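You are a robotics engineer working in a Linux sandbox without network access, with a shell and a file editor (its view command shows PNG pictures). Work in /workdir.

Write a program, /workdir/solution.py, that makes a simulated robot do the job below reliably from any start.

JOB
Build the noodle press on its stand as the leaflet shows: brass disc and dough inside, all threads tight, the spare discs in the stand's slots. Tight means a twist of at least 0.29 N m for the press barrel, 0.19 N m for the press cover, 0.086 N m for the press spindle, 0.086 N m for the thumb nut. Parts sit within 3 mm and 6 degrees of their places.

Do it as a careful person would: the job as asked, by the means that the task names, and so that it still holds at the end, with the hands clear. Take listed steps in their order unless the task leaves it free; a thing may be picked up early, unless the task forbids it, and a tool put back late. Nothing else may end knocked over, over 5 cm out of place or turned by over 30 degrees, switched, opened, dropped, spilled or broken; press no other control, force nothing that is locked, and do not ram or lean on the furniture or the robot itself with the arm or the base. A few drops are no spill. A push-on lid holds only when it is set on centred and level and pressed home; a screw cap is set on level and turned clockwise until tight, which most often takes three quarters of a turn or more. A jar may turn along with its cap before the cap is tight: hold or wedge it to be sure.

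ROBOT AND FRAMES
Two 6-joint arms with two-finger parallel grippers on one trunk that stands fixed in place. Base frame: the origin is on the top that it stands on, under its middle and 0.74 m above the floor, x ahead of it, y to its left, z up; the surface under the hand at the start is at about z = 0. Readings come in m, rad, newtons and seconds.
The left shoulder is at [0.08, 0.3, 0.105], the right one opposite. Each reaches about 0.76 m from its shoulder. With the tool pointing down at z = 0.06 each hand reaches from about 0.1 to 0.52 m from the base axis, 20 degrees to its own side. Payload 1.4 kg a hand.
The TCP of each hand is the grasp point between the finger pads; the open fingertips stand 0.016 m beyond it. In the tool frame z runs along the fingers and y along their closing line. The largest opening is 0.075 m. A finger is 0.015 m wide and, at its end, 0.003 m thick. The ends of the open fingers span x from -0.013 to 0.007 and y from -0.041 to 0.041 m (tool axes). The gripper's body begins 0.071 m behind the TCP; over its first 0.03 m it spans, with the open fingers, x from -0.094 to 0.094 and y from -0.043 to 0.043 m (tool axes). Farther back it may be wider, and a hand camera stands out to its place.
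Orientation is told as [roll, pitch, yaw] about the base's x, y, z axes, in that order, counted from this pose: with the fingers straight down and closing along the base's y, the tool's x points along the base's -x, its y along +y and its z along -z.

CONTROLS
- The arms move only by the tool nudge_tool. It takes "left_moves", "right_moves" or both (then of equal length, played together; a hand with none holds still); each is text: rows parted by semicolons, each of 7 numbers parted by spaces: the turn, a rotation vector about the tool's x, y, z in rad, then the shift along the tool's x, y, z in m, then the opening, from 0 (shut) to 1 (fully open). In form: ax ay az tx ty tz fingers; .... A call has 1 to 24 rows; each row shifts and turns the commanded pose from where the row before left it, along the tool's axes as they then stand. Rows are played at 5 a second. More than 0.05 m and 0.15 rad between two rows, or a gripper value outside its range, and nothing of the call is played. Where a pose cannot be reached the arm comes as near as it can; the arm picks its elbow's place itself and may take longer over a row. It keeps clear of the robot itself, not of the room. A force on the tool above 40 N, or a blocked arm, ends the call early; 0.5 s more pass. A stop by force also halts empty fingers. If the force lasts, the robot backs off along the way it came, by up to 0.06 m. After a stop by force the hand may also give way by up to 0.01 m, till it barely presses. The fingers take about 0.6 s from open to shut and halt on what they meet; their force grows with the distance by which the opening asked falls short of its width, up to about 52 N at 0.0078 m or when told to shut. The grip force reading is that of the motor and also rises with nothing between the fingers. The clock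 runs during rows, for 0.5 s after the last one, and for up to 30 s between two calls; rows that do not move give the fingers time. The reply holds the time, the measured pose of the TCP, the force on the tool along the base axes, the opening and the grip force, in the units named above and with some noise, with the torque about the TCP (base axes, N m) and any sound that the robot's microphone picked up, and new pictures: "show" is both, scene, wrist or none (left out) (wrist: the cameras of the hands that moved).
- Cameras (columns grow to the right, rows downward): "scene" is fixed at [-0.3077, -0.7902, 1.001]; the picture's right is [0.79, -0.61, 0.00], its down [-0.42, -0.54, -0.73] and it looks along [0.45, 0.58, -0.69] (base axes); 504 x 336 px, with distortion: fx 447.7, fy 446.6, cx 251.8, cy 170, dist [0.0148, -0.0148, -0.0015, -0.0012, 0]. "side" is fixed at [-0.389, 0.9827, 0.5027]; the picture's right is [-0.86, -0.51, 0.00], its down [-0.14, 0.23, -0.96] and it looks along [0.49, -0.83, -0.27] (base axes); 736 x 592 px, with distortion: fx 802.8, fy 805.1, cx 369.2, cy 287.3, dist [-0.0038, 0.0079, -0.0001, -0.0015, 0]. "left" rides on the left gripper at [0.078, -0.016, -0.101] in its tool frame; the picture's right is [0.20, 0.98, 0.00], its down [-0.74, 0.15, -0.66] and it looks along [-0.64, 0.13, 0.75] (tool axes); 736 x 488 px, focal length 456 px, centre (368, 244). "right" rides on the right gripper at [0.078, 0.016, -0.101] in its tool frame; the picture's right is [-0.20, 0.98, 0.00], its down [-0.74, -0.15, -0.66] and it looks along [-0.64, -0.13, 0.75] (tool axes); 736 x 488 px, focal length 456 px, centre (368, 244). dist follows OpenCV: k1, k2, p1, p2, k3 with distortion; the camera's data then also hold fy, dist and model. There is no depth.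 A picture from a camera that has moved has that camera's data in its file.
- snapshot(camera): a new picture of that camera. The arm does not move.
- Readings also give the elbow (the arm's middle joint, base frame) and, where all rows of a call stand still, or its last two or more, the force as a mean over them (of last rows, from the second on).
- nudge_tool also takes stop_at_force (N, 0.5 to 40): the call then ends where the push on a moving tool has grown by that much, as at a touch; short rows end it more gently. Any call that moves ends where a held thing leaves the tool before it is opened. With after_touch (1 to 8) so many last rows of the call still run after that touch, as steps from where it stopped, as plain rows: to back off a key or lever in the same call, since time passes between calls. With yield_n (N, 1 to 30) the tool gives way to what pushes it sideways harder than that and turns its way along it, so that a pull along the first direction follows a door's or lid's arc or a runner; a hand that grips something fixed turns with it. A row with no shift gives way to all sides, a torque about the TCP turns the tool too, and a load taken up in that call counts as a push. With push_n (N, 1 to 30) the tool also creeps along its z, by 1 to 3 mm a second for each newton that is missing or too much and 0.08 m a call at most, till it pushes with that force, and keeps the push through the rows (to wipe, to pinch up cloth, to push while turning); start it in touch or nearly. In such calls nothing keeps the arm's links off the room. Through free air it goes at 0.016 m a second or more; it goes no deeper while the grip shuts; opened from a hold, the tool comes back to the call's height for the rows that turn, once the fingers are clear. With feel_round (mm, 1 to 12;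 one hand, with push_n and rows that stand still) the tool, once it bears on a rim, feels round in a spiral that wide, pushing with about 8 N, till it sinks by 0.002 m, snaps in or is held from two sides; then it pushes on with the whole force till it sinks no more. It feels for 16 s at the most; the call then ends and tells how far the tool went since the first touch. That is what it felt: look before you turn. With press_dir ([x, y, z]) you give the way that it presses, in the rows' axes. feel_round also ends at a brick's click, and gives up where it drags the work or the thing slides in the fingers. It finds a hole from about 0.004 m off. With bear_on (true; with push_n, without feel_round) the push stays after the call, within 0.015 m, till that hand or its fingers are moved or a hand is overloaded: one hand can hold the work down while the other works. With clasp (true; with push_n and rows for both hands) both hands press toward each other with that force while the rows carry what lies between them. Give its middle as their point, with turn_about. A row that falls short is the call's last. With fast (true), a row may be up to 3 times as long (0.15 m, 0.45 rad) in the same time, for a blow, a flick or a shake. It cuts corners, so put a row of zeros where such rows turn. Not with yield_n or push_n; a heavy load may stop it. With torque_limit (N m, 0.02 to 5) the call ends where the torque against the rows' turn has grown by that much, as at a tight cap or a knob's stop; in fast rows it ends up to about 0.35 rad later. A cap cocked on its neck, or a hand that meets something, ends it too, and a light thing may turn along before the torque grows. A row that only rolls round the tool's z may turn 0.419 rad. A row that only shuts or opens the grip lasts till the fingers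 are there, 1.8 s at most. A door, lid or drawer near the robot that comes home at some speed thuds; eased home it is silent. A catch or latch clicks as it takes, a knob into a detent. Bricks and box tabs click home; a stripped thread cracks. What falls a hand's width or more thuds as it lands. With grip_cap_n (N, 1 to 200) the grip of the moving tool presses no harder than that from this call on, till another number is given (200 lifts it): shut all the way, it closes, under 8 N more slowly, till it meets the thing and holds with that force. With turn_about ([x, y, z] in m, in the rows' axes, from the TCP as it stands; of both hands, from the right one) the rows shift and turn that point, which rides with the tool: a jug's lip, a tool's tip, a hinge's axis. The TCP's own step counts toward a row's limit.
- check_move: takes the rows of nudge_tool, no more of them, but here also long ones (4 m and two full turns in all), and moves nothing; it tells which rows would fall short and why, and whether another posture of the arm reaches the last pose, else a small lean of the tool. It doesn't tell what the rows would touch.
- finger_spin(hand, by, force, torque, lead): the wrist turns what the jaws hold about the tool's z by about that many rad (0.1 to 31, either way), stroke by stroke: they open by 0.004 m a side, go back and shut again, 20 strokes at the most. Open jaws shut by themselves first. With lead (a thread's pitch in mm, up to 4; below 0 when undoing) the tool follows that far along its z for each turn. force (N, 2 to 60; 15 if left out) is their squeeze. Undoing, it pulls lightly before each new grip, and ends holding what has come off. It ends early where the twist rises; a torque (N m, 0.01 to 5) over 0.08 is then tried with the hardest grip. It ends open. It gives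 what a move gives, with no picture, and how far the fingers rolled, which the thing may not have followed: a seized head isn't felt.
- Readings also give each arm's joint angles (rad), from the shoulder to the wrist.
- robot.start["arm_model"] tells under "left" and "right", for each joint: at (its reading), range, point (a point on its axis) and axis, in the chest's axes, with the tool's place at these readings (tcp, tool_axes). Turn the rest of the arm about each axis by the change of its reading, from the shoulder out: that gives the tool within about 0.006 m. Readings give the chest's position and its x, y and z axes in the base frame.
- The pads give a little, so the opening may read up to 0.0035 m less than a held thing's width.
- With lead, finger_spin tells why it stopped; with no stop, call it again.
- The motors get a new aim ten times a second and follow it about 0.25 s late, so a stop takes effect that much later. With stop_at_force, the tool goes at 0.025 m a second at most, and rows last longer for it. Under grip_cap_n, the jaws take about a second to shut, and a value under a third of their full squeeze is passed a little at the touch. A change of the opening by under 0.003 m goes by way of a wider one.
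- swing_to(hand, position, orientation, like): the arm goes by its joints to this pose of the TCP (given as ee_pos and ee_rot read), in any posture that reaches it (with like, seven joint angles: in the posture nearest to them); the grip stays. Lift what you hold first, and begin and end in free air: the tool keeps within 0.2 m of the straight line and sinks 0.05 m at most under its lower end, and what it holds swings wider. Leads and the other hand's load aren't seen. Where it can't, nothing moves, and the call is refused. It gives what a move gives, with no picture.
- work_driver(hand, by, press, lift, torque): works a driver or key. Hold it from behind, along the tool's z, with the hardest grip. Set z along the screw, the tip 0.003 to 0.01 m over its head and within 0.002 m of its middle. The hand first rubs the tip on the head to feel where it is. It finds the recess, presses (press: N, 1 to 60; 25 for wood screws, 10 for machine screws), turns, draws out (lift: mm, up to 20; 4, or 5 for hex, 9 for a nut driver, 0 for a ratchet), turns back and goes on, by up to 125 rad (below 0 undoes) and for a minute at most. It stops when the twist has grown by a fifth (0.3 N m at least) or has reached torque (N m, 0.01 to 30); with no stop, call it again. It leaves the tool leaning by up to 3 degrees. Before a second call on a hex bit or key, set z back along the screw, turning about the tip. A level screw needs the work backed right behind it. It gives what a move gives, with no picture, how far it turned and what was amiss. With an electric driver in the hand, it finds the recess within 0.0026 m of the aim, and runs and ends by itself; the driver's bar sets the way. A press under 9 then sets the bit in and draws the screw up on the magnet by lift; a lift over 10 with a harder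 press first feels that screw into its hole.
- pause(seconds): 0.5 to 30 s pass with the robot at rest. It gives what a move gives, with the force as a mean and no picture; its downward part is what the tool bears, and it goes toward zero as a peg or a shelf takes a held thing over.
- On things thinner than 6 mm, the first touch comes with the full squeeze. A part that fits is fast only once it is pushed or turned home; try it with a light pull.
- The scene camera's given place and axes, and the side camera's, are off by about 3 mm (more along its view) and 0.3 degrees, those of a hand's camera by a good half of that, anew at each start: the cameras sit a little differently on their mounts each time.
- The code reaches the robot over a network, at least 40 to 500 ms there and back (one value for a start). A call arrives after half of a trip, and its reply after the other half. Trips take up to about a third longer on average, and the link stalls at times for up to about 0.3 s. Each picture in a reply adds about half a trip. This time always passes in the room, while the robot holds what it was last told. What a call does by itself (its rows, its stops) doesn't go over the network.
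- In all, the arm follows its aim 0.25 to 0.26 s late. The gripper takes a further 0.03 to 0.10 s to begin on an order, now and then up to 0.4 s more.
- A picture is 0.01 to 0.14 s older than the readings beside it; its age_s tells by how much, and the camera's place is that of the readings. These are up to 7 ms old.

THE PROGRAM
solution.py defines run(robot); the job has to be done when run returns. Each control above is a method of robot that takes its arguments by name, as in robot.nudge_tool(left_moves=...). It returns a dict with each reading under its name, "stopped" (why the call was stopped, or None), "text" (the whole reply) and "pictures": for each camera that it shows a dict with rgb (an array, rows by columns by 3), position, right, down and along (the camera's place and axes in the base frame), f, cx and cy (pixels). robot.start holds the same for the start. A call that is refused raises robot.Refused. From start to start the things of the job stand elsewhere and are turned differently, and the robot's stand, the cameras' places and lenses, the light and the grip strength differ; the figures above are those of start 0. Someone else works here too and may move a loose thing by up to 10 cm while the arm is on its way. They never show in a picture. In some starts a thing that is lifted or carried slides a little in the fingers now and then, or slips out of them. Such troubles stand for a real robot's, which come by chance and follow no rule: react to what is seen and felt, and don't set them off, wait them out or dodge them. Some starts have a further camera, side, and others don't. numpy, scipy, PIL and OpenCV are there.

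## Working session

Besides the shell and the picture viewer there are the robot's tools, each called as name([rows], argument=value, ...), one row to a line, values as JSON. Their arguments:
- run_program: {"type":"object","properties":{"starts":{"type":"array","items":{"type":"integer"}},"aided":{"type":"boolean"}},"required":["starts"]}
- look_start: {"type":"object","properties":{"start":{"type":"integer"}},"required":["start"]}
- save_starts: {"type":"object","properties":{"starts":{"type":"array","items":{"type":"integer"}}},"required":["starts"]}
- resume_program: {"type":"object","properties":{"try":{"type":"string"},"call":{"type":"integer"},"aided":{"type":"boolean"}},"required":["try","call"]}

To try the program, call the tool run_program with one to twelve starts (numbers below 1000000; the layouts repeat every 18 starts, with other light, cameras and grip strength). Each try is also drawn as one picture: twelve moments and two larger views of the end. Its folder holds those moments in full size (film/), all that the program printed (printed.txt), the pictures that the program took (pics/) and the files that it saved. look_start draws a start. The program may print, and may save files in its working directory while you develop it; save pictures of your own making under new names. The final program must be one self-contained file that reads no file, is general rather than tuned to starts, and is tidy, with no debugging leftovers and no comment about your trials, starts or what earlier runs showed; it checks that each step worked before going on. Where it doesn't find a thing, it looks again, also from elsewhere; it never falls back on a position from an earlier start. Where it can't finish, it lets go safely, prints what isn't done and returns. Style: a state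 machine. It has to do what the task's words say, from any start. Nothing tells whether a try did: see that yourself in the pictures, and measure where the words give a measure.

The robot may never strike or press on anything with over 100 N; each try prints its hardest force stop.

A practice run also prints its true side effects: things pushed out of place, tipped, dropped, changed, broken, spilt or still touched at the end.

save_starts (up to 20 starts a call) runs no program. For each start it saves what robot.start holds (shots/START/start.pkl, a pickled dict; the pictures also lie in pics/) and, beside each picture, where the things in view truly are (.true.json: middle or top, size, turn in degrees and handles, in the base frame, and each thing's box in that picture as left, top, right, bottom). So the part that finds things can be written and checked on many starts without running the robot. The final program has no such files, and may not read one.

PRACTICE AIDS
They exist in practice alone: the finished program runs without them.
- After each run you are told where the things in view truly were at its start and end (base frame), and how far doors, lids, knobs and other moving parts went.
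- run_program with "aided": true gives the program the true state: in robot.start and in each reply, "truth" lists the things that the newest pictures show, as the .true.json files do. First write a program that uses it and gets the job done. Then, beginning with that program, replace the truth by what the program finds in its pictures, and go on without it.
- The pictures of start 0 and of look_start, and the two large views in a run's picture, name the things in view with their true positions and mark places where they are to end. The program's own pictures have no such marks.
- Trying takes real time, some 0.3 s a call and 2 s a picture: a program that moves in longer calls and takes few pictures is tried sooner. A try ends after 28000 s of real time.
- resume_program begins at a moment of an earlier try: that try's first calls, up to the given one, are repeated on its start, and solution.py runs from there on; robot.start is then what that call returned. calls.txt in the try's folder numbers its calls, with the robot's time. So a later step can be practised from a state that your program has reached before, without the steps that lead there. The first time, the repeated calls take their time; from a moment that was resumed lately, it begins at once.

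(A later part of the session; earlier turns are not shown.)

```bash
cd /workdir && cat src/70_job.py src/90_run.py dev/harness.py dev/y1.py dev/y2.py dev/lay.py dev/off.py dev/ed.py
```

```text
# ---------------------------------------------------------------------------------------------
# The state machine. Each state is a method that returns the next one.
# ---------------------------------------------------------------------------------------------

TRIES_PER_STEP = 6


class Job:
    def __init__(self, robot):
        self.robot = robot
        self.arms = [Worker(robot, hand) for hand in SIDE]
        self.arms[0].other, self.arms[1].other = self.arms[::-1]
        self.room = self.eyes = self.step = self.planner = None
        self.arm = self.grip = self.target = self.steered = self.stroke = None
        self.setbacks = self.picks = 0

    def run(self, state):
        while state:
            mark(self, state)
            try:
                state = state()
            except (Setback, self.robot.Refused) as setback:
                print("Setback in %s: %s" % (state.__name__, setback))
                dbg("SETBACK", setback)
                self.setbacks += 1
                state = self.recover if self.setbacks < TRIES_PER_STEP else self.finish

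    def wake(self):
        """Raises the hands, and finds their cameras' mounts and the board."""
        start = self.robot.start["pictures"]
        for arm in self.arms:
            arm.opening = FULL_OPENING
            arm.lift(0.015)
            arm.move(arm.polar(0.25, 15 * self.setbacks, 0.2, 25), step_mm=20)
            arm.regain_command()
            arm.find_mount([start[arm.hand], arm.picture()])
        fixed = [name for name in start if name not in SIDE]
        board, rate = find_board([View(self.robot.snapshot(camera=name)["pictures"][name])
                                  for name in fixed])
        dbg("board", board[:2, 3], rate)
        if rate < 0.1:
            raise Setback("the board isn't in sight")
        self.room = self.arms[0].room = self.arms[1].room = Room(board)
        self.eyes = Eyes(self.room, self.arms)
        return self.choose_step

    def choose_step(self):
        self.step = next((step for step in STEPS if step.name not in self.room.mounted), None)
        self.setbacks = self.picks = 0
        return self.find if self.step else self.finish

    def find(self):
        if self.step.name in self.room.lost:
            self.eyes.seek_lost()
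        if self.step.name in self.room.lost:
            raise Setback("the %s isn't in sight" % self.step.name)
        return self.pick

    def pick(self):
        room, name, kind = self.room, self.step.name, self.step.kind
        self.picks += 1
        if self.picks > 2 * TRIES_PER_STEP:
            return self.finish
        self.planner = Planner(room, self.arms, self.step)
        self.arm, self.grip, tool = self.planner.grasp()
        arm = self.arm
        arm.opening, arm.grip_cap = self.grip.opening, kind.squeeze
        arm.travel(stand_off(room.places[name] @ tool))
        self.eyes.refit(name, self.eyes.look(arm), 2.5, 1.5)
        goal = room.places[name] @ tool
        arm.move(shifted(goal, 12 * MM * Z), goal)
        self.eyes.refit(name, self.eyes.look(arm), 1.5, 1)
        goal = room.places[name] @ tool
        dbg("at grip", twist_between(goal, arm.tool) / U)
        if norm((goal - arm.tool)[:3, 3]) > 1.5 * MM:
            goal = shifted(goal, 0.7 * (arm.aimed - arm.tool)[:3, 3])
            arm.move(shifted(goal, 8 * MM * Z), goal, step_mm=5)
            dbg("at grip", twist_between(room.places[name] @ tool, arm.tool) / U)
        arm.set_fingers(kind.pinch, rows=4)
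        dbg("width", arm.width / MM, arm.reply[arm.hand + "_grasp_force"])
        if not -(14 if name == DOUGH else 4.5) * MM < arm.width - self.grip.width < 4.5 * MM:
            room.lose(name, room.middle(name))
            raise Setback("the fingers missed the %s" % name)
        helds = inv(arm.tool) @ room.places.pop(name) @ kind.symmetries
        arm.load, arm.held = name, helds[np.trace(helds @ self.grip.tool, 0, 1, 2).argmax()]
        arm.lift(0.045 if name == SPINDLE else 0.03)
        if self.eyes.see_load(arm, self.eyes.look(arm)) < 0.25 and name in SPARES:
            self.let_go(arm)
            raise Setback("the %s isn't between the fingers" % name)
        return self.carry

    def carry(self):
        self.target, relay = self.planner.delivery(self.arm, self.grip)
        if relay is None:
            self.arm.travel(shifted(self.target, (self.step.mouth + 0.02) * Z) @ inv(self.arm.held))
            return self.aim
        self.target = relay
        self.arm.travel(stand_off(relay @ inv(self.arm.held)))
        return self.set_down

    def set_down(self):
        """Puts the part on the ground, to be taken anew."""
        arm = self.arm
        self.eyes.see_load(arm, self.eyes.look(arm))
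        goal = self.target @ inv(arm.held)
        arm.move(shifted(goal, 12 * MM * Z))
        arm.move(shifted(goal, -2 * MM * Z), step_mm=3)
        arm.move(arm.tool)
        self.let_go(arm, self.target, self.grip.opening)
        arm.move(shifted(goal, 12 * MM * Z), stand_off(goal))
        self.eyes.refit(self.step.name, self.eyes.look(arm), 2.5, 2)
        return self.pick

    def aim(self):
        """Brings the part to just over its place, as seen from both hands."""
        arm, step = self.arm, self.step
        wanted = shifted(self.target, (step.mouth + 4 * MM) * Z)
        deepest = shifted(self.target, step.let_go * Z) @ inv(arm.held)
        self.watch(arm, [deepest, *turn_about(wanted[:3, 3], np.outer([-0.8, -1.6], Z)) @ deepest]
                   if step.thread else [deepest])
        self.eyes.see_load(arm, self.eyes.look(arm))
        self.steered = inv(arm.aimed) @ arm.tool @ arm.held
        for _ in range(4):
            goal = wanted @ inv(self.steered)
            arm.move(shifted(goal, 10 * MM * Z), goal, step_mm=4)
            seen = self.eyes.sight(arm, step)
            self.steered = inv(arm.aimed) @ seen
            if norm((seen - wanted)[:2, 3]) < 0.8 * MM:
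                break
        return self.insert

    def insert(self):
        arm, step = self.arm, self.step

        def lower(height, shift=0):
            arm.move(shifted(self.target, height * Z + shift) @ inv(self.steered), step_mm=2.5)
            if step.let_go < step.mouth:
                arm.send(arm.shaken())
            dbg("lowered", height / MM, (arm.tool @ arm.held - self.target)[:3, 3] / MM, "lag", arm.lag * 1e3)
            tell(step.name)
            return (arm.tool @ arm.held - self.target)[2, 3]

        first = max(step.let_go - 3 * MM, step.mouth - 9 * MM)
        lower(first)
        if first > step.let_go - 2 * MM:
            lower(step.let_go - 3 * MM)
        if step.thread:
            return self.start_thread
        arm.move(arm.tool)
        self.let_go(arm, shifted(self.target, step.seat * Z))
        arm.lift(0.035)
        return self.check

    def start_thread(self):
        """Gives the part its first turn before the fingers let it go."""
        arm, step, centre = self.arm, self.step, self.target[:3, 3]
        turns = np.arange(1, 10) * 10 * DEG
        clear = arm.dislike(turn_about(centre, np.outer(-turns, Z)) @ arm.tool) < 6
        angle = 10 * DEG * np.cumprod(clear).sum()
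        arm.send(arm.against_friction(arm.arc(arm.aimed, centre, angle)), torque_limit=0.2)
        dbg("first turn", angle / DEG, (arm.tool @ arm.held - self.target)[:3, 3] / MM, arm.torque)
        arm.move(arm.tool)
        self.let_go(arm, shifted(step.base(self.room), step.let_go * Z))
        arm.lift(0.035)
        tell(step.name)
        return self.screw

    def gauge(self, views):
        """Measures how high a threaded part stands on its parent."""
        step, base = self.step, self.step.base(self.room)
        height = (self.room.places[step.name] - base)[2, 3]
        fit = self.eyes.locate(step, views, shifted(base, np.outer(height + np.array([0, -3, 3]) * MM, Z)))
        height = (fit.place - base)[2, 3]
        self.room.put(step.name, shifted(base, height * Z))
        return height

    def screw(self):
        """Runs the thread in, stroke by stroke, until it resists."""
        step, room = self.step, self.room
        self.gauge([self.eyes.look(arm) for arm in self.arms])
        self.stroke = arm, tool, angle = self.planner.stroke()
        if arm is not self.arm:
            self.arm.park()
        self.arm, opening = arm, self.grip.opening - 4 * MM
        centre = room.places[step.name][:3, 3].copy()
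        arm.opening, arm.grip_cap = opening, step.thread.squeeze
        arm.travel(arm.calibration.tool(arm.raised(arm.solve(pose(centre) @ tool), 0.035, 0.05)))
        self.watch(arm, turn_about(centre, np.outer(np.linspace(0, -angle, 6), Z)) @ pose(centre) @ tool)
        arm.move(pose(centre) @ tool)
        for count in range(60):
            arm.set_fingers(0, rows=1)
            snug = arm.send(arm.against_friction(arm.arc(pose(centre) @ tool, centre, angle, 1.5 * MM)),
                            torque_limit=min(0.1, step.thread.torque / 3))
            turned = -twist_between(pose(centre) @ tool, arm.aimed)[5]
            dbg("stroke", count, snug, turned / DEG, "T", arm.torque, "w", arm.width / MM)
            tell(step.name, "press stand")
            centre[2] -= step.thread.lead * turned / (2 * np.pi)
            room.put(step.name, pose(centre, room.places[step.name][:3, :3]))
            arm.set_fingers(opening, rows=1)
            back = arm.arc(turn_about(centre, -turned * Z) @ pose(centre) @ tool, centre, -turned, step=0.28)
            arm.send(arm.against_friction(back), fast=True)
            if snug or count % 3 == 2:
                self.gauge([self.eyes.look(arm), self.eyes.look(arm.other)])
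                centre = room.places[step.name][:3, 3].copy()
                arm.move(pose(centre) @ tool)
            if snug:
                return self.tighten
        raise Setback("the %s doesn't come to its seat" % step.name)

    def tighten(self):
        """Twists the part by small steps with a firm grip, bearing down to hold the stand."""
        arm, step = self.arm, self.step
        centre, opening = self.room.places[step.name][:3, 3], arm.opening
        arm.follow(arm.arc(arm.aimed, centre, 0.35 * self.stroke[2]))
        friction, start = arm.torque, arm.aimed
        dbg("friction", friction)
        arm.set_fingers(0, cap=45, rows=1)
        for degrees in range(2, 41, 2):
            arm.aim = arm.solve(turn_about(centre, -degrees * DEG * Z) @ start)
            arm.send([arm.aim + arm.effort(-16 * step.thread.torque * Z, centre)])
            dbg("twist", degrees, arm.torque, arm.reply[arm.hand + "_wrist_force"])
            tell(step.name, "press stand")
            if arm.torque - max(friction, 0) > step.thread.torque:
                break
        tight = arm.torque - max(friction, 0) > 0.75 * step.thread.torque
        arm.move(arm.tool)
        arm.set_fingers(opening, rows=1)
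        arm.lift(0.035)
        return self.check if tight else self.screw

    def check(self):
        """Looks whether the part sits in its place."""
        room, step, arm = self.room, self.step, self.arm
        base = self.target if step.name == HANDLE else step.base(room)
        if step.name in (DOUGH, PISTON):
            arm.view_from(base[:3, 3] + step.mouth * Z, (0.16, 0.18, 0.2), (10, 15, 20, 25, 30),
                          (-20, 0, 20), slant=24)
        guesses = shifted(base, np.outer(np.linspace(step.seat, max(step.mouth, step.let_go), 5), Z))
        if step.name == SPINDLE:
            guesses = room.places[SPINDLE] @ about(Z, np.arange(0, 90, 10) * DEG)
        fit = self.eyes.locate(step, [self.eyes.look(arm), self.eyes.look(arm.other)], guesses)
        tell(step.name, "press stand")
        if step.name == SPINDLE:
            room.put(SPINDLE, pose(base[:3, 3] + (fit.place - base)[2, 3] * Z) @ about(Z, heading(fit.place[:3, 0])))
        else:
            room.put(step.name, shifted(base, step.seat * Z))
        room.mounted.append(step.name)
        return self.choose_step

    def recover(self):
        """Gets the hands clear after a setback and takes up the step again."""
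        if not self.room:
            return self.wake
        for arm in self.arms:
            if arm.load and arm.width < 0.5 * self.grip.width - MM:
                self.let_go(arm)
            if not arm.load and arm.opening < arm.width - MM:
                arm.set_fingers(min(arm.width + 12 * MM, FULL_OPENING))
            if arm is self.arm:
                arm.lift(0.04)
        if self.arm and self.arm.load:
            return self.carry
        return self.find

    def finish(self):
        done = self.room.mounted if self.room else []
        for arm in self.arms:
            with suppress(Setback, self.robot.Refused):
                arm.park()
        missing = [step.name for step in STEPS if step.name not in done]
        print("Not done: " + ", ".join(missing) if missing else "The press is built.")

    def watch(self, arm, tools):
        """Has the other hand look at the step's place, clear of this arm at these poses."""
        arm.other.opening = FULL_OPENING
        point = self.step.base(self.room)[:3, 3] + (self.step.mouth + 0.01) * Z
        postures = [arm.aim, *arm.calibration.angles(np.array(tools))]
        if not arm.other.view_from(point, (0.25, 0.28, 0.32, 0.37), (15, 25, 35, 45),
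                                   (-30, -15, 0, 15, 30), beside=postures):
            arm.other.park()

    def let_go(self, arm, place=None, opening=None):
        """Opens the fingers. The part is then at this place, or else has to be sought."""
        name, arm.load = arm.load, None
        if place is None:
            self.room.lose(name, arm.tool[:3, 3] * [1, 1, 0])
        else:
            self.room.put(name, place)
        arm.set_fingers(opening or min(arm.width + 10 * MM, FULL_OPENING), rows=3)


def run(robot):
    job = Job(robot)
    job.run(job.wake)
# ---- development harness ----
import pickle,base64,zlib,traceback,time,os
np.set_printoptions(precision=2,suppress=True,linewidth=200)
U=np.array([MM]*3+[DEG]*3)
class Proxy:
    def __init__(s,r,n=0): s.r=r;s.start=r.start;s.Refused=r.Refused;s.n=n;s.t=r.start.get('time',0);s.truth={};s.note(r.start)
    def note(s,x):
        s.t=x.get('time',s.t)
        for t in x.get('truth') or []:
            o=s.truth.get(t['name']); s.truth[t['name']]=t
            if o and not (JOB[0] and JOB[0].step and JOB[0].step.name==t['name'] and STATE_[0]!='pick') and 'pakoda' not in t['name'] and norm(np.subtract(o['centre'],t['centre']))>0.0035: dbg('  !! MOVED',t['name'],o['centre'],t['centre'],t['yaw'],t['tilt'])
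    def __getattr__(s,k):
        f=getattr(s.r,k)
        def g(**a):
            x=f(**a);s.n+=1;s.note(x);s.last=x
            for line in x.get('text','').split('\n'):
                if k!='check_move' and any(w in line.lower() for w in('sound','heard','stopp','short','reach','clear of')): dbg('  !!',line[:300])
            return x
        return g
P_=None;JOB=[None];BUSY=set();LOG=[];SHOWN=[0]
def dbg(*a):
    LOG.append('%4d %5.0f '%(P_.n,P_.t)+' '.join('%.2f'%x if isinstance(x,(float,np.floating)) else str(x) for x in a))
    open('log.txt','a').write(LOG[-1]+'\n')
def show(tag,views,items,size=None):
    ims=[]
    sh,pl=items[0]; pts=apply(pl,sh.rows[:,:3]); c=(pts.max(0)+pts.min(0))/2; rad=size or max(norm(pts-c,axis=1).max()*1.5,0.035)
    for v in views[-3:]:
        r=rad*v.focal[0]/norm(c-v.eye); sc=160/r; u=v.project(c)
        M=np.array([[sc,0,160-sc*u[0]],[0,sc,160-sc*u[1]]]); im=cv2.warpAffine(np.ascontiguousarray(v.rgb[:,:,::-1]),M,(320,320),flags=cv2.INTER_CUBIC)
        for k,(s,p) in enumerate(items):
            q,_=v.contour(s,p); q=q[v.sees(q,items[:k]+items[k+1:])]
            for w in v.project(q)*sc+M[:,2]: cv2.circle(im,(int(round(w[0])),int(round(w[1]))),1,[(0,255,0),(255,0,255),(255,255,0)][k%3],-1)
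        im=np.ascontiguousarray(im[::-1,::-1]); cv2.putText(im,'%d %s'%(P_.n,tag),(3,14),0,0.5,(0,0,255),1); ims.append(im)
    SHOWN[0]+=1; cv2.imwrite('d%04d_%03d_%s.jpg'%(P_.n,SHOWN[0],tag),np.hstack(ims))
STATE_=['']
import io
CLS={c.__name__:c for c in(Job,Worker,Room,Eyes,Planner,Calibration)}
def flatten(o,seen):
    if o is P_: return ('@',)
    if isinstance(o,Step): return ('@step',o.name)
    if isinstance(o,Kind): return ('@kind',[k for k in KINDS if KINDS[k] is o][0])
    if isinstance(o,Grip): return ('@grip',tuple(o))
    if type(o).__name__ in CLS:
        if id(o) not in seen: seen[id(o)]=None; seen[id(o)]=(type(o).__name__,{k:flatten(v,seen) for k,v in o.__dict__.items()})
        return ('@obj',id(o))
    if isinstance(o,dict): return {k:flatten(v,seen) for k,v in o.items() if k!='pictures'}
    if isinstance(o,(list,tuple)): return [flatten(v,seen) for v in o]
    return o
def inflate(seen,root):
    objs={i:CLS[c].__new__(CLS[c]) for i,(c,d) in seen.items()}
    def f(o):
        if isinstance(o,tuple): return P_ if o[0]=='@' else [s for s in STEPS if s.name==o[1]][0] if o[0]=='@step' else KINDS[o[1]] if o[0]=='@kind' else Grip(*o[1]) if o[0]=='@grip' else objs[o[1]]
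        if isinstance(o,dict): return {k:f(v) for k,v in o.items()}
        return [f(v) for v in o] if isinstance(o,list) else o
    for i,(c,d) in seen.items(): objs[i].__dict__.update(DEFAULTS.get(c,{})); objs[i].__dict__.update(f(d))
    return objs[root]
DEFAULTS={}
HOOKS=[]
def mark(job,state):
    JOB[0]=job; STATE_[0]=state.__name__; seen={}; flatten(job,seen)
    dbg('==',state.__name__,job.step and job.step.name,'real %.0f'%(time.time()-T0))
    if state.__name__ not in('find','wake'): open('state_%d.pkl'%P_.n,'wb').write(zlib.compress(pickle.dumps((P_.n,seen,id(job),state.__name__,P_.truth))))
    for h in HOOKS: h(job,state)
def restore(blob):
    n,seen,root,name,truth=pickle.loads(zlib.decompress(blob))
    if P_: P_.n=n; P_.truth={**truth,**P_.truth}
    job=inflate(seen,root); return job,getattr(job,name)
def tell(*names):
    o=[]
    for n in names:
        t=P_.truth.get(n)
        if t: o+=[n[-7:],(np.array(t['centre'][:2]+t['foot_top_z'])*1e3).round().astype(int),'yaw %d tilt %d'%(t['yaw'],t['tilt'])]
    if o: dbg('  TRUTH',*o)
T0=time.time()
SENT=[];_send=Arm.send
def send_(s,commands,openings=None,**k):
    before=s.angles
    try: return _send(s,commands,openings,**k)
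    finally:
        with open('sent.pkl','ab') as f: pickle.dump((P_.n,s.hand,getattr(s,'load',None),STATE_[0],np.array(commands),before,s.angles,s.aim,{q:s.reply[s.hand+'_'+q] for q in('wrist_force','torque','grip_width','grasp_force')}),f)
Arm.send=send_
def run(robot):
    global P_
    P_=Proxy(robot)
    try:
        if 'STATE' in globals(): job,state=restore(base64.b64decode(STATE))
        else: job=Job(P_); state=job.wake
        job.run(state)
    except Exception: dbg(traceback.format_exc()); print(LOG[-1][-200:])
    dbg('real',time.time()-T0,'cpu',time.process_time())
def lost_hook(job,state):
    if state.__name__=='choose_step' and job.step and job.step.name not in SPARES and job.step.name in P_.truth:
        if norm(np.array(P_.truth[job.step.name]['centre'][:2])-job.room.stand[:2,3])>0.03: raise RuntimeError('LOST')
HOOKS.append(lost_hook)
ALL={s.name:s for s in STEPS}
def vbase(s,room):
    if s.name in SPARES: return room.stand @ pose(SLOT_Y[s.name] * MM * Y) @ ON_EDGE
    h=0;p=s.parent
    while p: h+=ALL[p].seat; p=ALL[p].parent
    return shifted(room.stand,h*Z)
Step.base=vbase
CFG={1:(4,0,BARREL),11:(3,0,RING),13:(4,0,COVER),16:(5.5,0,PISTON),10:(2,0,BARREL),9:(4,0,NUT),3:(3,0,RING),17:(5,0,NUT),0:(4,0,COVER),8:(3,0,BARREL),2:(4,0,RING),15:(3,0,COVER)}
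def setup(job,state):
    if state.__name__=='wake':
        cap,pinch,other=CFG[layout()]; dbg('layout',layout(),CFG[layout()])
        KINDS[DOUGH].squeeze=cap; KINDS[DOUGH].pinch=pinch
        STEPS[:]=[ALL[DOUGH],ALL[other]]+[ALL[n] for n in SPARES]
HOOKS.append(setup)
_aim=Job.aim
def aim(self):
    if self.step.name in SPARES: return _aim(self)
    arm=self.arm; home=arm.aimed
    for d in (-Z,X*-1,Y):
        arm.move(shifted(home,0.02*d),step_mm=5); dbg('out',d,(arm.aim-arm.angles)*1e3,(arm.aimed-arm.tool)[:3,3]/MM)
        arm.move(home,step_mm=5); dbg('back',d,(arm.aim-arm.angles)*1e3,(arm.aimed-arm.tool)[:3,3]/MM,'w',arm.width/MM,arm.reply[arm.hand+'_grasp_force'])
    if self.step.name!=DOUGH:
        for k in [0.5,1,1.5,2,2,1,0.5,0,-0.5,-1,-1.5,-1.5]:
            arm.send([arm.aim+k*FRICTION_LAG]); dbg('stair',k,(arm.angles-arm.aim)/FRICTION_LAG)
    self.eyes.see_load(arm,self.eyes.look(arm)); tell(self.step.name)
    pl=self.planner; places=(self.room.resting(pl.kind,np.eye(4),pl.free_spots())[:,None]@pl.kind.symmetries).reshape(-1,4,4)
    self.target=places[pl.taking(shifted(places,3*MM*Z),arm,inv(arm.held),self.grip).argmin()]
    arm.travel(stand_off(self.target@inv(arm.held)))
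    self.set_down(); tell(self.step.name); self.room.mounted.append(self.step.name)
    return self.choose_step
Job.aim=aim
LAYOUTS=[{'six-sided ring': [0.361, 0.138], 'press barrel': [0.232, 0.253], 'dough roll': [0.164, -0.029], 'piston': [0.335, 0.242], 'press cover': [0.147, -0.206], 'thumb nut': [0.206, -0.308]}, {'six-sided ring': [0.268, 0.303], 'press barrel': [0.287, 0.378], 'dough roll': [0.422, 0.393], 'piston': [0.154, 0.2], 'press cover': [0.153, -0.073], 'thumb nut': [0.273, -0.043]}, {'six-sided ring': [0.184, 0.2], 'press barrel': [0.251, 0.295], 'dough roll': [0.162, 0.038], 'piston': [0.279, 0.092], 'press cover': [0.158, -0.124], 'thumb nut': [0.387, -0.255]}, {'six-sided ring': [0.131, -0.102], 'press barrel': [0.366, 0.193], 'dough roll': [0.138, 0.167], 'piston': [0.263, 0.32], 'press cover': [0.277, -0.338], 'thumb nut': [0.414, 0.043]}, {'six-sided ring': [0.439, 0.089], 'press barrel': [0.494, 0.209], 'dough roll': [0.25, 0.18], 'piston': [0.356, 0.293], 'press cover': [0.189, -0.234], 'thumb nut': [0.449, -0.372]}, {'six-sided ring': [0.171, 0.206], 'press barrel': [0.315, 0.379], 'dough roll': [0.267, 0.112], 'piston': [0.423, 0.35], 'press cover': [0.499, -0.271], 'thumb nut': [0.164, 0.001]}, {'six-sided ring': [0.247, 0.267], 'press barrel': [0.5, 0.406], 'dough roll': [0.153, 0.161], 'piston': [0.202, 0.121], 'press cover': [0.421, -0.304], 'thumb nut': [0.24, -0.157]}, {'six-sided ring': [0.204, 0.11], 'press barrel': [0.193, 0.269], 'dough roll': [0.405, 0.178], 'piston': [0.177, -0.091], 'press cover': [0.487, -0.351], 'thumb nut': [0.465, -0.185]}, {'six-sided ring': [0.407, 0.162], 'press barrel': [0.187, 0.186], 'dough roll': [0.302, 0.204], 'piston': [0.16, -0.064], 'press cover': [0.331, -0.484], 'thumb nut': [0.509, -0.435]}, {'six-sided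 ring': [0.222, 0.198], 'press barrel': [0.316, 0.23], 'dough roll': [0.13, -0.002], 'piston': [0.388, 0.061], 'press cover': [0.246, -0.29], 'thumb nut': [0.395, -0.433]}, {'six-sided ring': [0.177, -0.237], 'press barrel': [0.177, 0.088], 'dough roll': [0.157, -0.016], 'piston': [0.289, 0.173], 'press cover': [0.25, -0.011], 'thumb nut': [0.398, -0.34]}, {'six-sided ring': [0.162, -0.003], 'press barrel': [0.331, 0.189], 'dough roll': [0.186, 0.143], 'piston': [0.22, 0.225], 'press cover': [0.161, -0.082], 'thumb nut': [0.238, -0.166]}, {'six-sided ring': [0.176, 0.132], 'press barrel': [0.317, 0.357], 'dough roll': [0.236, 0.354], 'piston': [0.371, 0.35], 'press cover': [0.435, -0.32], 'thumb nut': [0.142, -0.186]}, {'six-sided ring': [0.335, 0.144], 'press barrel': [0.155, 0.08], 'dough roll': [0.231, -0.03], 'piston': [0.227, 0.151], 'press cover': [0.413, -0.298], 'thumb nut': [0.433, -0.416]}, {'six-sided ring': [0.27, 0.04], 'press barrel': [0.276, 0.318], 'dough roll': [0.279, 0.128], 'piston': [0.236, 0.3], 'press cover': [0.446, -0.388], 'thumb nut': [0.182, -0.012]}, {'six-sided ring': [0.262, 0.015], 'press barrel': [0.232, 0.095], 'dough roll': [0.166, -0.06], 'piston': [0.357, 0.186], 'press cover': [0.177, -0.363], 'thumb nut': [0.37, -0.359]}, {'six-sided ring': [0.253, -0.227], 'press barrel': [0.433, 0.117], 'dough roll': [0.449, 0.037], 'piston': [0.166, 0.13], 'press cover': [0.155, -0.09], 'thumb nut': [0.458, -0.293]}, {'six-sided ring': [0.273, 0.001], 'press barrel': [0.165, 0.004], 'dough roll': [0.521, 0.151], 'piston': [0.472, 0.225], 'press cover': [0.331, -0.441], 'thumb nut': [0.25, -0.413]}]
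def layout():
    return int(np.argmin([np.median([norm(np.subtract(P_.truth[n]['centre'][:2],c)) for n,c in l.items() if n in P_.truth]) for l in LAYOUTS]))
# offline: from off import *; job,state=load('020_start34',582)
import glob,os,sys,time
os.chdir('/workdir')
_src=''.join(open(f).read() for f in sorted(glob.glob('src/[1-8]*.py'))+['dev/harness.py'])
exec(compile(_src,'solution.py','exec'),globals())
def dbg(*a): print(' '.join('%.2f'%x if isinstance(x,(float,np.floating)) else str(x) for x in a))
def show(*a,**k): pass
Arm.guarded=lambda s,p:False
def _follow(s,path): s.aim=path[-1]
Arm.follow=_follow
def load(run,n): return restore(open('runs/%s/state_%d.pkl'%(run,n),'rb').read())
def sub(p,old,new,cnt=1):
    s=open(p).read(); assert old in s,(p,old); open(p,'w').write(s.replace(old,new,cnt))
def between(p,a,b,new):
    s=open(p).read(); i=s.index(a); j=s.index(b,i) if b else len(s); open(p,'w').write(s[:i]+new+s[j:])
```

```bash
cd /workdir && ls runs | tail -30; grep -h -E "stair| out | back " runs/021_start11[0-1]*/log.txt | cut -c1-150 | head -60; cat dev/w1.py | head -30
```

```text
018_start108
018_start110
018_start111
018_start112
018_start113
018_start114
018_start115
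018_start116
018_start117
018_start120
018_start123
018_start125
019_start0
019_start1
020_start19
020_start31
020_start34
020_start47
021_start18
021_start19
021_start20
021_start21
021_start26
021_start27
021_start28
021_start31
021_start33
021_start34
021_start35
021_start47
from off import *
def sent(run):
    f=open('runs/%s/sent.pkl'%run,'rb'); o=[]
    while True:
        try: o.append(pickle.load(f))
        except EOFError: return o
if __name__=='__main__':
  D=[]
  for s in (19,31,34,28,18,26,33):
    run='021_start%d'%s; S=sent(run)
    states=sorted(int(f.split('_')[-1][:-4]) for f in glob.glob('runs/%s/state_*.pkl'%run))
    R=[]
    for n,hand,ld,st,cmds,before,after,aim,rep in S:
        if len(cmds)<4 or st in('insert','set_down') or norm(cmds[-1]-cmds[-2])>1e-9 or norm(cmds[0]-cmds[-1])<1e-9: continue
        d=(cmds[-1]-aim)/FRICTION_LAG
        g=np.zeros(6)
        if ld:
            if st=='pick': continue
            job,_=load(run,max(k for k in states if k<=n)); arm=[a for a in job.arms if a.hand==hand][0]
            tool=chain(hand,aim)[0]; com=apply(tool@arm.held,KINDS[ld].middle)
            g=jacobian(hand,aim).T@np.r_[Z,np.cross(com-tool[:3,3],Z)]/STIFFNESS
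        R.append((s,hand,ld,st,d,cmds[-1]-after,g,aim))
    D+=R
    for hand in SIDE:
        r=[x for x in R if x[1]==hand and not x[2]]
        o=[]
        for j in range(6):
            q=[x for x in r if abs(x[4][j])>0.99]
            A=np.array([[x[4][j],1] for x in q]); b=np.array([x[5][j] for x in q]); c=np.linalg.lstsq(A,b,rcond=None)[0]
            o.append('%5.1f %5.1f (%3.1f)'%(c[0]*1e3,c[1]*1e3,(A@c-b).std()*1e3))grep: runs/021_start11[0-1]*/log.txt: No such file or directory
```

```bash
cd /workdir && grep -E "==|sight|lowered|at grip|first turn|SETB" runs/020_start34/log.txt | cut -c1-210 | head -120
```

```text
   0     0 == wake None real 0
  10    11 == choose_step None real 22
  10    11 == find six-sided ring real 22
  84   105 == pick six-sided ring real 180
  90   137 at grip [-1.74  0.28 -3.07 -0.44  0.41  0.29]
  91   140 at grip [-0.07  0.2   0.57 -0.15  0.34  0.21]
  94   144 == carry six-sided ring real 218
  96   148 == aim six-sided ring real 223
 102   155   sight 0.41 512 [-0.6   0.17  0.41  0.01  1.19  0.09] off [-2.46 -0.54  7.14] [1.72 0.17]
 105   159   sight 0.43 512 [-0.31 -0.43  0.15  0.09  0.44 -0.02] off [-0.23 -1.25 13.34] [-0.7  -0.15]
 108   163   sight 0.45 512 [-1.22 -0.07 -0.28  0.16  1.26  0.15] off [ 0.24 -0.07 10.7 ] [0.69 0.05]
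 108   163 == insert six-sided ring real 253
 110   170 lowered -2.60 [ 1.29 -0.65  1.68] lag [ 0.25 -0.95  0.03 -6.5  -2.82 -1.02]
 113   175 == check six-sided ring real 270
 115   175 == choose_step six-sided ring real 273
 115   175 == find brass disc real 273
 115   175 == pick brass disc real 273
 123   187 at grip [-1.24  0.82 -3.75  0.15 -0.   -0.21]
 124   190 at grip [-0.57  0.68 -0.81 -0.03  0.1  -0.22]
 127   195 == carry brass disc real 296
 129   198 == aim brass disc real 300
 135   205   sight 0.47 203 [ 0.11  0.07 -0.37 -0.15 -0.23  0.11] off [-1.58  0.19 21.91] [-0.15  0.25]
 138   209   sight 0.48 203 [ 0.1   0.57 -0.39 -0.14 -0.2  -0.06] off [-0.01 -0.89 21.97] [-0.12  0.08]
 141   213   sight 0.49 203 [-0.68  0.22 -0.54 -0.04 -0.28  0.04] off [-0.84  1.14 21.64] [ 0.3  -0.58]
 144   217   sight 0.49 203 [-0.59  0.59 -0.42 -0.17 -0.27 -0.02] off [ 1.43 -0.43 21.35] [-0.25  0.25]
 144   217 == insert brass disc real 346
 145   220 lowered 16.50 [ 1.7  -1.03 21.73] lag [-2.92 10.77  1.88  0.   -1.29  9.56]
 148   226 == check brass disc real 365
 150   226 == choose_step brass disc real 368
 150   226 == find press barrel real 368
 150   226 == pick press barrel real 368
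 158   238 at grip [-0.97  1.98 -3.56  0.88  1.92 -1.15]
 159   241 at grip [ 0.94  0.91 -1.34  0.24  0.12 -0.06]
 162   245 == carry press barrel real 394
 164   249 == aim press barrel real 398
 170   256   sight 0.37 468 [-0.42  1.25  0.52 -0.26 -0.15  0.43] off [ 0.92  2.81 20.29] [-0.36  0.01]
 173   260   sight 0.41 466 [ 0.44  1.8  -0.13 -0.02  0.   -0.06] off [ 1.72  0.77 19.35] [ 0.46 -0.29]
 176   264   sight 0.34 465 [-0.18  1.12 -0.04  0.12 -0.1  -0.23] off [-0.75 -0.49 18.68] [-0.25 -0.12]
 179   268   sight 0.40 467 [ 0.34  1.22 -0.43  0.02 -0.12  0.44] off [ 0.09  0.58 18.73] [-0.18 -0.1 ]
 179   268 == insert press barrel real 434
 181   274 lowered 7.30 [-0.49 -0.7  10.72] lag [  0.07  -2.22 -12.12 -10.54   1.49   3.64]
 181   274 == start_thread press barrel real 444
 182   278 first turn 90.00 [ 3.9  -6.01 13.86] 0.00
 185   283 == screw press barrel real 459
 231   391 == tighten press barrel real 631
 243   407 == check press barrel real 660
 245   407 == choose_step press barrel real 662
 245   407 == find dough roll real 662
 245   407 == pick dough roll real 662
 253   420 at grip [-3.16 -0.94 -3.23  0.1  -0.1   0.91]
 254   423 at grip [-2.74  1.64  1.42 -0.19  0.73  0.45]
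 257   428 == carry dough roll real 685
 259   432 == aim dough roll real 689
 265   438   sight 0.41 165 [-2.15  1.01  0.51  0.29 -0.88 -0.51] off [-0.29 -0.93 90.68] [0.02 0.02]
 268   442   sight 0.40 166 [ 0.24  2.14 -0.08  1.52 -3.4   0.39] off [ 2.41  0.07 88.79] [-2.12 -1.18]
 271   446   sight 0.42 165 [-2.25  0.67  1.14  0.26 -0.6   0.19] off [-2.55  0.44 90.2 ] [2.71 1.33]
 274   450   sight 0.43 164 [-2.77  1.36  1.05  0.24 -0.32  0.12] off [-0.67 -1.34 89.32] [ 0.18 -0.12]
 274   450 == insert dough roll real 719
 276   456 lowered 76.00 [ 3.55 -0.98 75.63] lag [  4.59  -8.18   7.72 -18.75  -8.31  -8.41]
 278   463 lowered 49.00 [ 3.49 -0.51 50.17] lag [  4.02  -1.55   3.41 -13.96  -8.51  -6.5 ]
 281   468 == check dough roll real 751
 285   470 == choose_step dough roll real 757
 285   470 == find piston real 757
 285   470 == pick piston real 757
 293   483 at grip [-4.9  -3.19 -0.27  1.83  0.09  0.3 ]
 294   486 at grip [ 0.54 -1.78 -1.81 -0.44  0.57  0.39]
 297   491 == carry piston real 779
 299   495 == aim piston real 784
 305   502   sight 0.32 324 [ 1.32  0.13 -1.1  -0.82 -1.9   0.46] off [ 1.19 -3.08 89.66] [-2.21  0.88]
 308   506   sight 0.31 323 [-0.31  0.44 -0.61 -1.61 -1.12  0.11] off [-1.04  0.56 88.68] [1.08 0.8 ]
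 311   510   sight 0.31 323 [ 0.46  1.34 -0.73 -0.65 -2.6   0.21] off [ 0.15  0.46 90.75] [-1.72 -1.19]
 311   510 == insert piston real 806
 313   516 lowered 76.00 [ 1.39  0.28 83.73] lag [  4.31   8.24  12.49  -6.84 -12.92  -8.68]
 315   522 lowered 63.00 [ 3.47  1.74 83.03] lag [  3.19  28.6   26.87 -10.7   -8.41  -7.03]
 318   527 == check piston real 838
 322   529 == choose_step piston real 843
 322   529 == find press cover real 843
 322   529 == pick press cover real 843
 330   542 at grip [-0.72 -2.35 -0.23 -1.02  1.03 -0.72]
 331   545 at grip [ 0.28 -0.71  0.16 -0.28  0.51  0.39]
 334   549 == carry press cover real 864
 336   553 == aim press cover real 869
 342   560   sight 0.25 557 [-0.78  2.45 -2.01 -1.95  1.01  0.07] off [-2.15  2.14 86.9 ] [1.37 1.88]
 345   565   sight 0.30 554 [ 0.38  1.55 -0.66  0.46 -0.81 -0.35] off [-0.   -1.45 90.58] [-1.8  -2.22]
 348   569   sight 0.28 556 [-0.34  3.01 -2.86  0.69 -0.81  0.05] off [ 0.69  3.   87.07] [ 0.27 -0.66]
 351   573   sight 0.32 553 [ 0.49  0.59 -0.66  0.46 -0.76 -0.14] off [-0.14 -1.57 90.89] [-0.1  0.1]
 351   573 == insert press cover real 899
 353   580 lowered 76.00 [ 0.52 -2.22 85.62] lag [  3.34   0.82  14.61 -24.87  -2.67  -6.16]
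 353   580 == start_thread press cover real 910
 354   584 first turn 90.00 [ 2.57 -1.7  78.8 ] 0.08
 357   589 == screw press cover real 929
 401   696 == tighten press cover real 1123
 420   719 == check press cover real 1166
 422   719 == choose_step press cover real 1168
 422   719 == find press spindle real 1168
 422   719 == pick press spindle real 1168
 430   732 at grip [-0.2  -0.64 -2.19 -0.21  0.6  -0.1 ]
 431   735 at grip [-0.22  1.11 -0.73  0.09  0.86  0.54]
 434   740 == carry press spindle real 1190
 436   745 == aim press spindle real 1195
 442   752   sight 0.31 533 [-2.01 -4.72  0.99  0.21 -0.08  0.24] off [-1.06 -5.11 32.53] [-0.49 -0.34]
 445   756   sight 0.36 537 [-1.79 -3.77  0.57 -0.86 -0.55  0.08] off [ 0.25  1.32 29.44] [-0.15  1.1 ]
 448   760   sight 0.34 538 [-1.68 -3.86  0.74 -0.75 -0.6  -0.11] off [-0.16 -1.58 30.27] [0.01 0.02]
 451   764   sight 0.33 539 [-1.82 -3.32  0.95  0.53 -0.26  0.17] off [-0.42  0.82 30.18] [ 0.28 -1.52]
 451   764 == insert press spindle real 1224
 453   771 lowered 17.00 [ 0.32  6.17 25.02] lag [  0.32   6.06  16.62 -26.3   -6.52  -6.98]
 453   771 == start_thread press spindle real 1234
 454   774 first turn 90.00 [ 7.1   0.23 24.92] 0.05
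 457   780 == screw press spindle real 1252
 533   981 == tighten press spindle real 1512
 558  1011 == screw press spindle real 1553
 572  1029 == tighten press spindle real 1568
 580  1041 == check press spindle real 1583
 582  1041 == choose_step press spindle real 1584
 582  1041 == find cross handle real 1584
 582  1041 == pick cross handle real 1584
 590  1060 at grip [-1.05 -0.75 -5.28  0.38  1.14  0.22]
 591  1063 at grip [-1.57 -0.41 -1.85  0.16  1.54  0.32]
 594  1068 == carry cross handle real 1610
 594  1068 SETBACK no place to bring the cross handle to
```

```bash
cd /workdir && grep -h -E "stair" runs/021_start{19,31,34}/log.txt | cut -c1-120 | head -40
```

```text
 133   238 stair 0.50 [ 0.53  0.67  1.66 -0.01 -0.73 -0.22]
 134   239 stair 1 [ 0.38  0.92  1.59  0.5  -0.55  0.23]
 135   241 stair 1.50 [ 1.02  1.67  1.71  0.99 -0.61  0.74]
 136   242 stair 2 [1.36 2.16 2.1  1.52 0.58 1.5 ]
 137   243 stair 2 [1.47 2.29 2.23 1.67 0.62 1.56]
 138   244 stair 1 [0.88 2.21 2.21 1.19 0.45 1.2 ]
 139   246 stair 0.50 [0.7  2.28 2.08 0.96 0.46 0.99]
 140   247 stair 0 [0.77 1.92 1.61 0.31 0.21 0.59]
 141   248 stair -0.50 [-0.05  1.49  1.16  0.21  0.24  0.26]
 142   250 stair -1 [-0.1   0.94  0.23 -0.05 -0.6  -0.69]
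 143   251 stair -1.50 [-0.71  0.03  0.35 -0.72 -1.54 -1.21]
 144   252 stair -1.50 [-0.64  0.03  0.29 -0.75 -1.7  -1.02]
 131   318 stair 0.50 [ 0.13  0.52  0.96  0.41 -0.62  0.19]
 132   320 stair 1 [ 0.34  0.73  0.91  0.82 -0.66  0.37]
 133   321 stair 1.50 [0.49 1.37 1.55 1.26 0.26 1.01]
 134   322 stair 2 [1.04 1.87 1.81 1.94 0.65 1.35]
 135   324 stair 2 [1.04 1.86 1.85 1.9  0.65 1.35]
 136   325 stair 1 [0.77 1.83 1.76 1.91 0.4  1.28]
 137   326 stair 0.50 [0.21 1.95 1.57 1.87 0.69 1.09]
 138   328 stair 0 [0.19 1.65 1.11 1.25 0.66 0.82]
 139   329 stair -0.50 [-0.29  1.03  0.69  0.86 -0.32 -0.1 ]
 140   330 stair -1 [-1.08  0.49  0.08  0.41 -0.47 -0.32]
 141   332 stair -1.50 [-1.35 -0.01  0.01 -0.01 -0.93 -0.21]
 142   333 stair -1.50 [-1.39 -0.08 -0.   -0.19 -1.01 -0.45]
 131   231 stair 0.50 [-0.27  0.19  0.26  0.6  -0.12  0.65]
 132   232 stair 1 [ 0.13  0.52  0.35  0.75 -0.21  0.48]
 133   234 stair 1.50 [0.44 0.99 1.09 1.26 0.18 1.39]
 134   236 stair 2 [0.89 1.97 1.44 2.03 1.08 1.84]
 135   237 stair 2 [1.   1.93 1.56 1.91 1.35 1.72]
 136   238 stair 1 [0.78 1.86 1.56 1.54 1.05 1.52]
 137   239 stair 0.50 [0.43 1.79 0.9  1.37 0.81 1.35]
 138   241 stair 0 [0.18 1.31 0.69 1.   0.81 1.08]
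 139   242 stair -0.50 [-0.26  0.89 -0.11  0.6   0.22  0.46]
 140   243 stair -1 [-0.84  0.51 -1.27  0.19 -0.22  0.47]
 141   245 stair -1.50 [-1.45  0.27 -1.72  0.08 -0.47 -0.45]
 142   246 stair -1.50 [-1.5   0.17 -1.81 -0.08 -0.52 -0.37]
```

```bash
cd /workdir && awk '$1>=451 && $1<=470' runs/020_start34/log.txt | cut -c1-200; grep -E "twist|friction" runs/020_start34/log.txt | awk '{printf "%s:%s ", $4,$5}'; echo; grep TRUTH runs/020_start34/log.txt | grep stand | awk '{print $1,$(NF-8),$(NF-7),$(NF-6),$(NF-2)}' | uniq -f1 | head -30; ls runs/020_start34/pics | tail -12
```

```text
 451   764 cal left 0.54 299 [-0.25 -0.39  0.64 -0.1   0.03  0.45]
 451   764 in hand 0.45 233 [ 0.02  0.08 -0.01 -0.66 -0.01 -0.98] width 23.10
 451   764   parent 0.22 10 [ 0.64 -0.32 -0.07 -0.01 -0.01  0.  ]
 451   764   parent 0.42 297 [ 1.1  -1.51 -2.48 -0.    0.01 -0.  ]
 451   764   sight 0.33 539 [-1.82 -3.32  0.95  0.53 -0.26  0.17] off [-0.42  0.82 30.18] [ 0.28 -1.52]
 451   764 == insert press spindle real 1224
 453   771 lowered 17.00 [ 0.32  6.17 25.02] lag [  0.32   6.06  16.62 -26.3   -6.52  -6.98]
 453   771   TRUTH spindle [379 -71 142 245] yaw -12 tilt 1
 453   771 == start_thread press spindle real 1234
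 454   774 first turn 90.00 [ 7.1   0.23 24.92] 0.05
 457   780   TRUTH spindle [383 -78 138 241] yaw -97 tilt 0
 457   780 == screw press spindle real 1252
 458   780 cal left 0.52 298 [-0.26 -0.87  1.04 -0.15 -0.03  0.38]
 459   780 cal right 0.78 7 [ 0.09  0.01  0.06 -0.02 -0.04  0.03]
 459   780 locate press spindle 0.26 558 [ 2.05 -2.87 18.28] [-0.04  0.24] yaw -3.79 [0.26 0.23 0.24]
 459   780 stroke 2.49 left pitch 60.00 120.00
 468   805 stroke 0 False 120.00 T 0.05 w 23.40
 468   805   TRUTH spindle [384 -74 137 241] yaw 142 tilt 1 s stand [ 382 -122   12   49] yaw -91 tilt 0
0.04: 2:0.11 4:0.21 6:0.20 8:0.36 10:0.38 12:0.47 14:0.55 0.03: 2:0.11 4:0.17 6:0.19 8:0.24 10:0.32 12:0.22 14:0.27 16:0.29 18:0.38 20:0.36 22:0.35 24:0.41 26:0.41 28:0.52 0.08: 2:0.06 4:0.06 6:0.05 8:0.10 10:0.08 12:0.09 14:0.08 16:0.04 18:0.08 20:0.04 22:0.12 24:0.07 26:0.06 28:0.08 30:0.08 32:0.08 34:0.06 36:0.09 38:0.09 40:0.10 0.00: 2:0.09 4:0.05 6:0.27 
115 [ 380 -120 -90
196 [ 382 -123 -91
408 [ 382 -122 -91
417 [ 382 -123 -91
468 [ 382 -122 -91
624_right.json
624_right.png
635_left.json
635_left.png
636_right.json
636_right.png
642_right.json
642_right.png
644_right.json
644_right.png
648_right.json
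648_right.png
```

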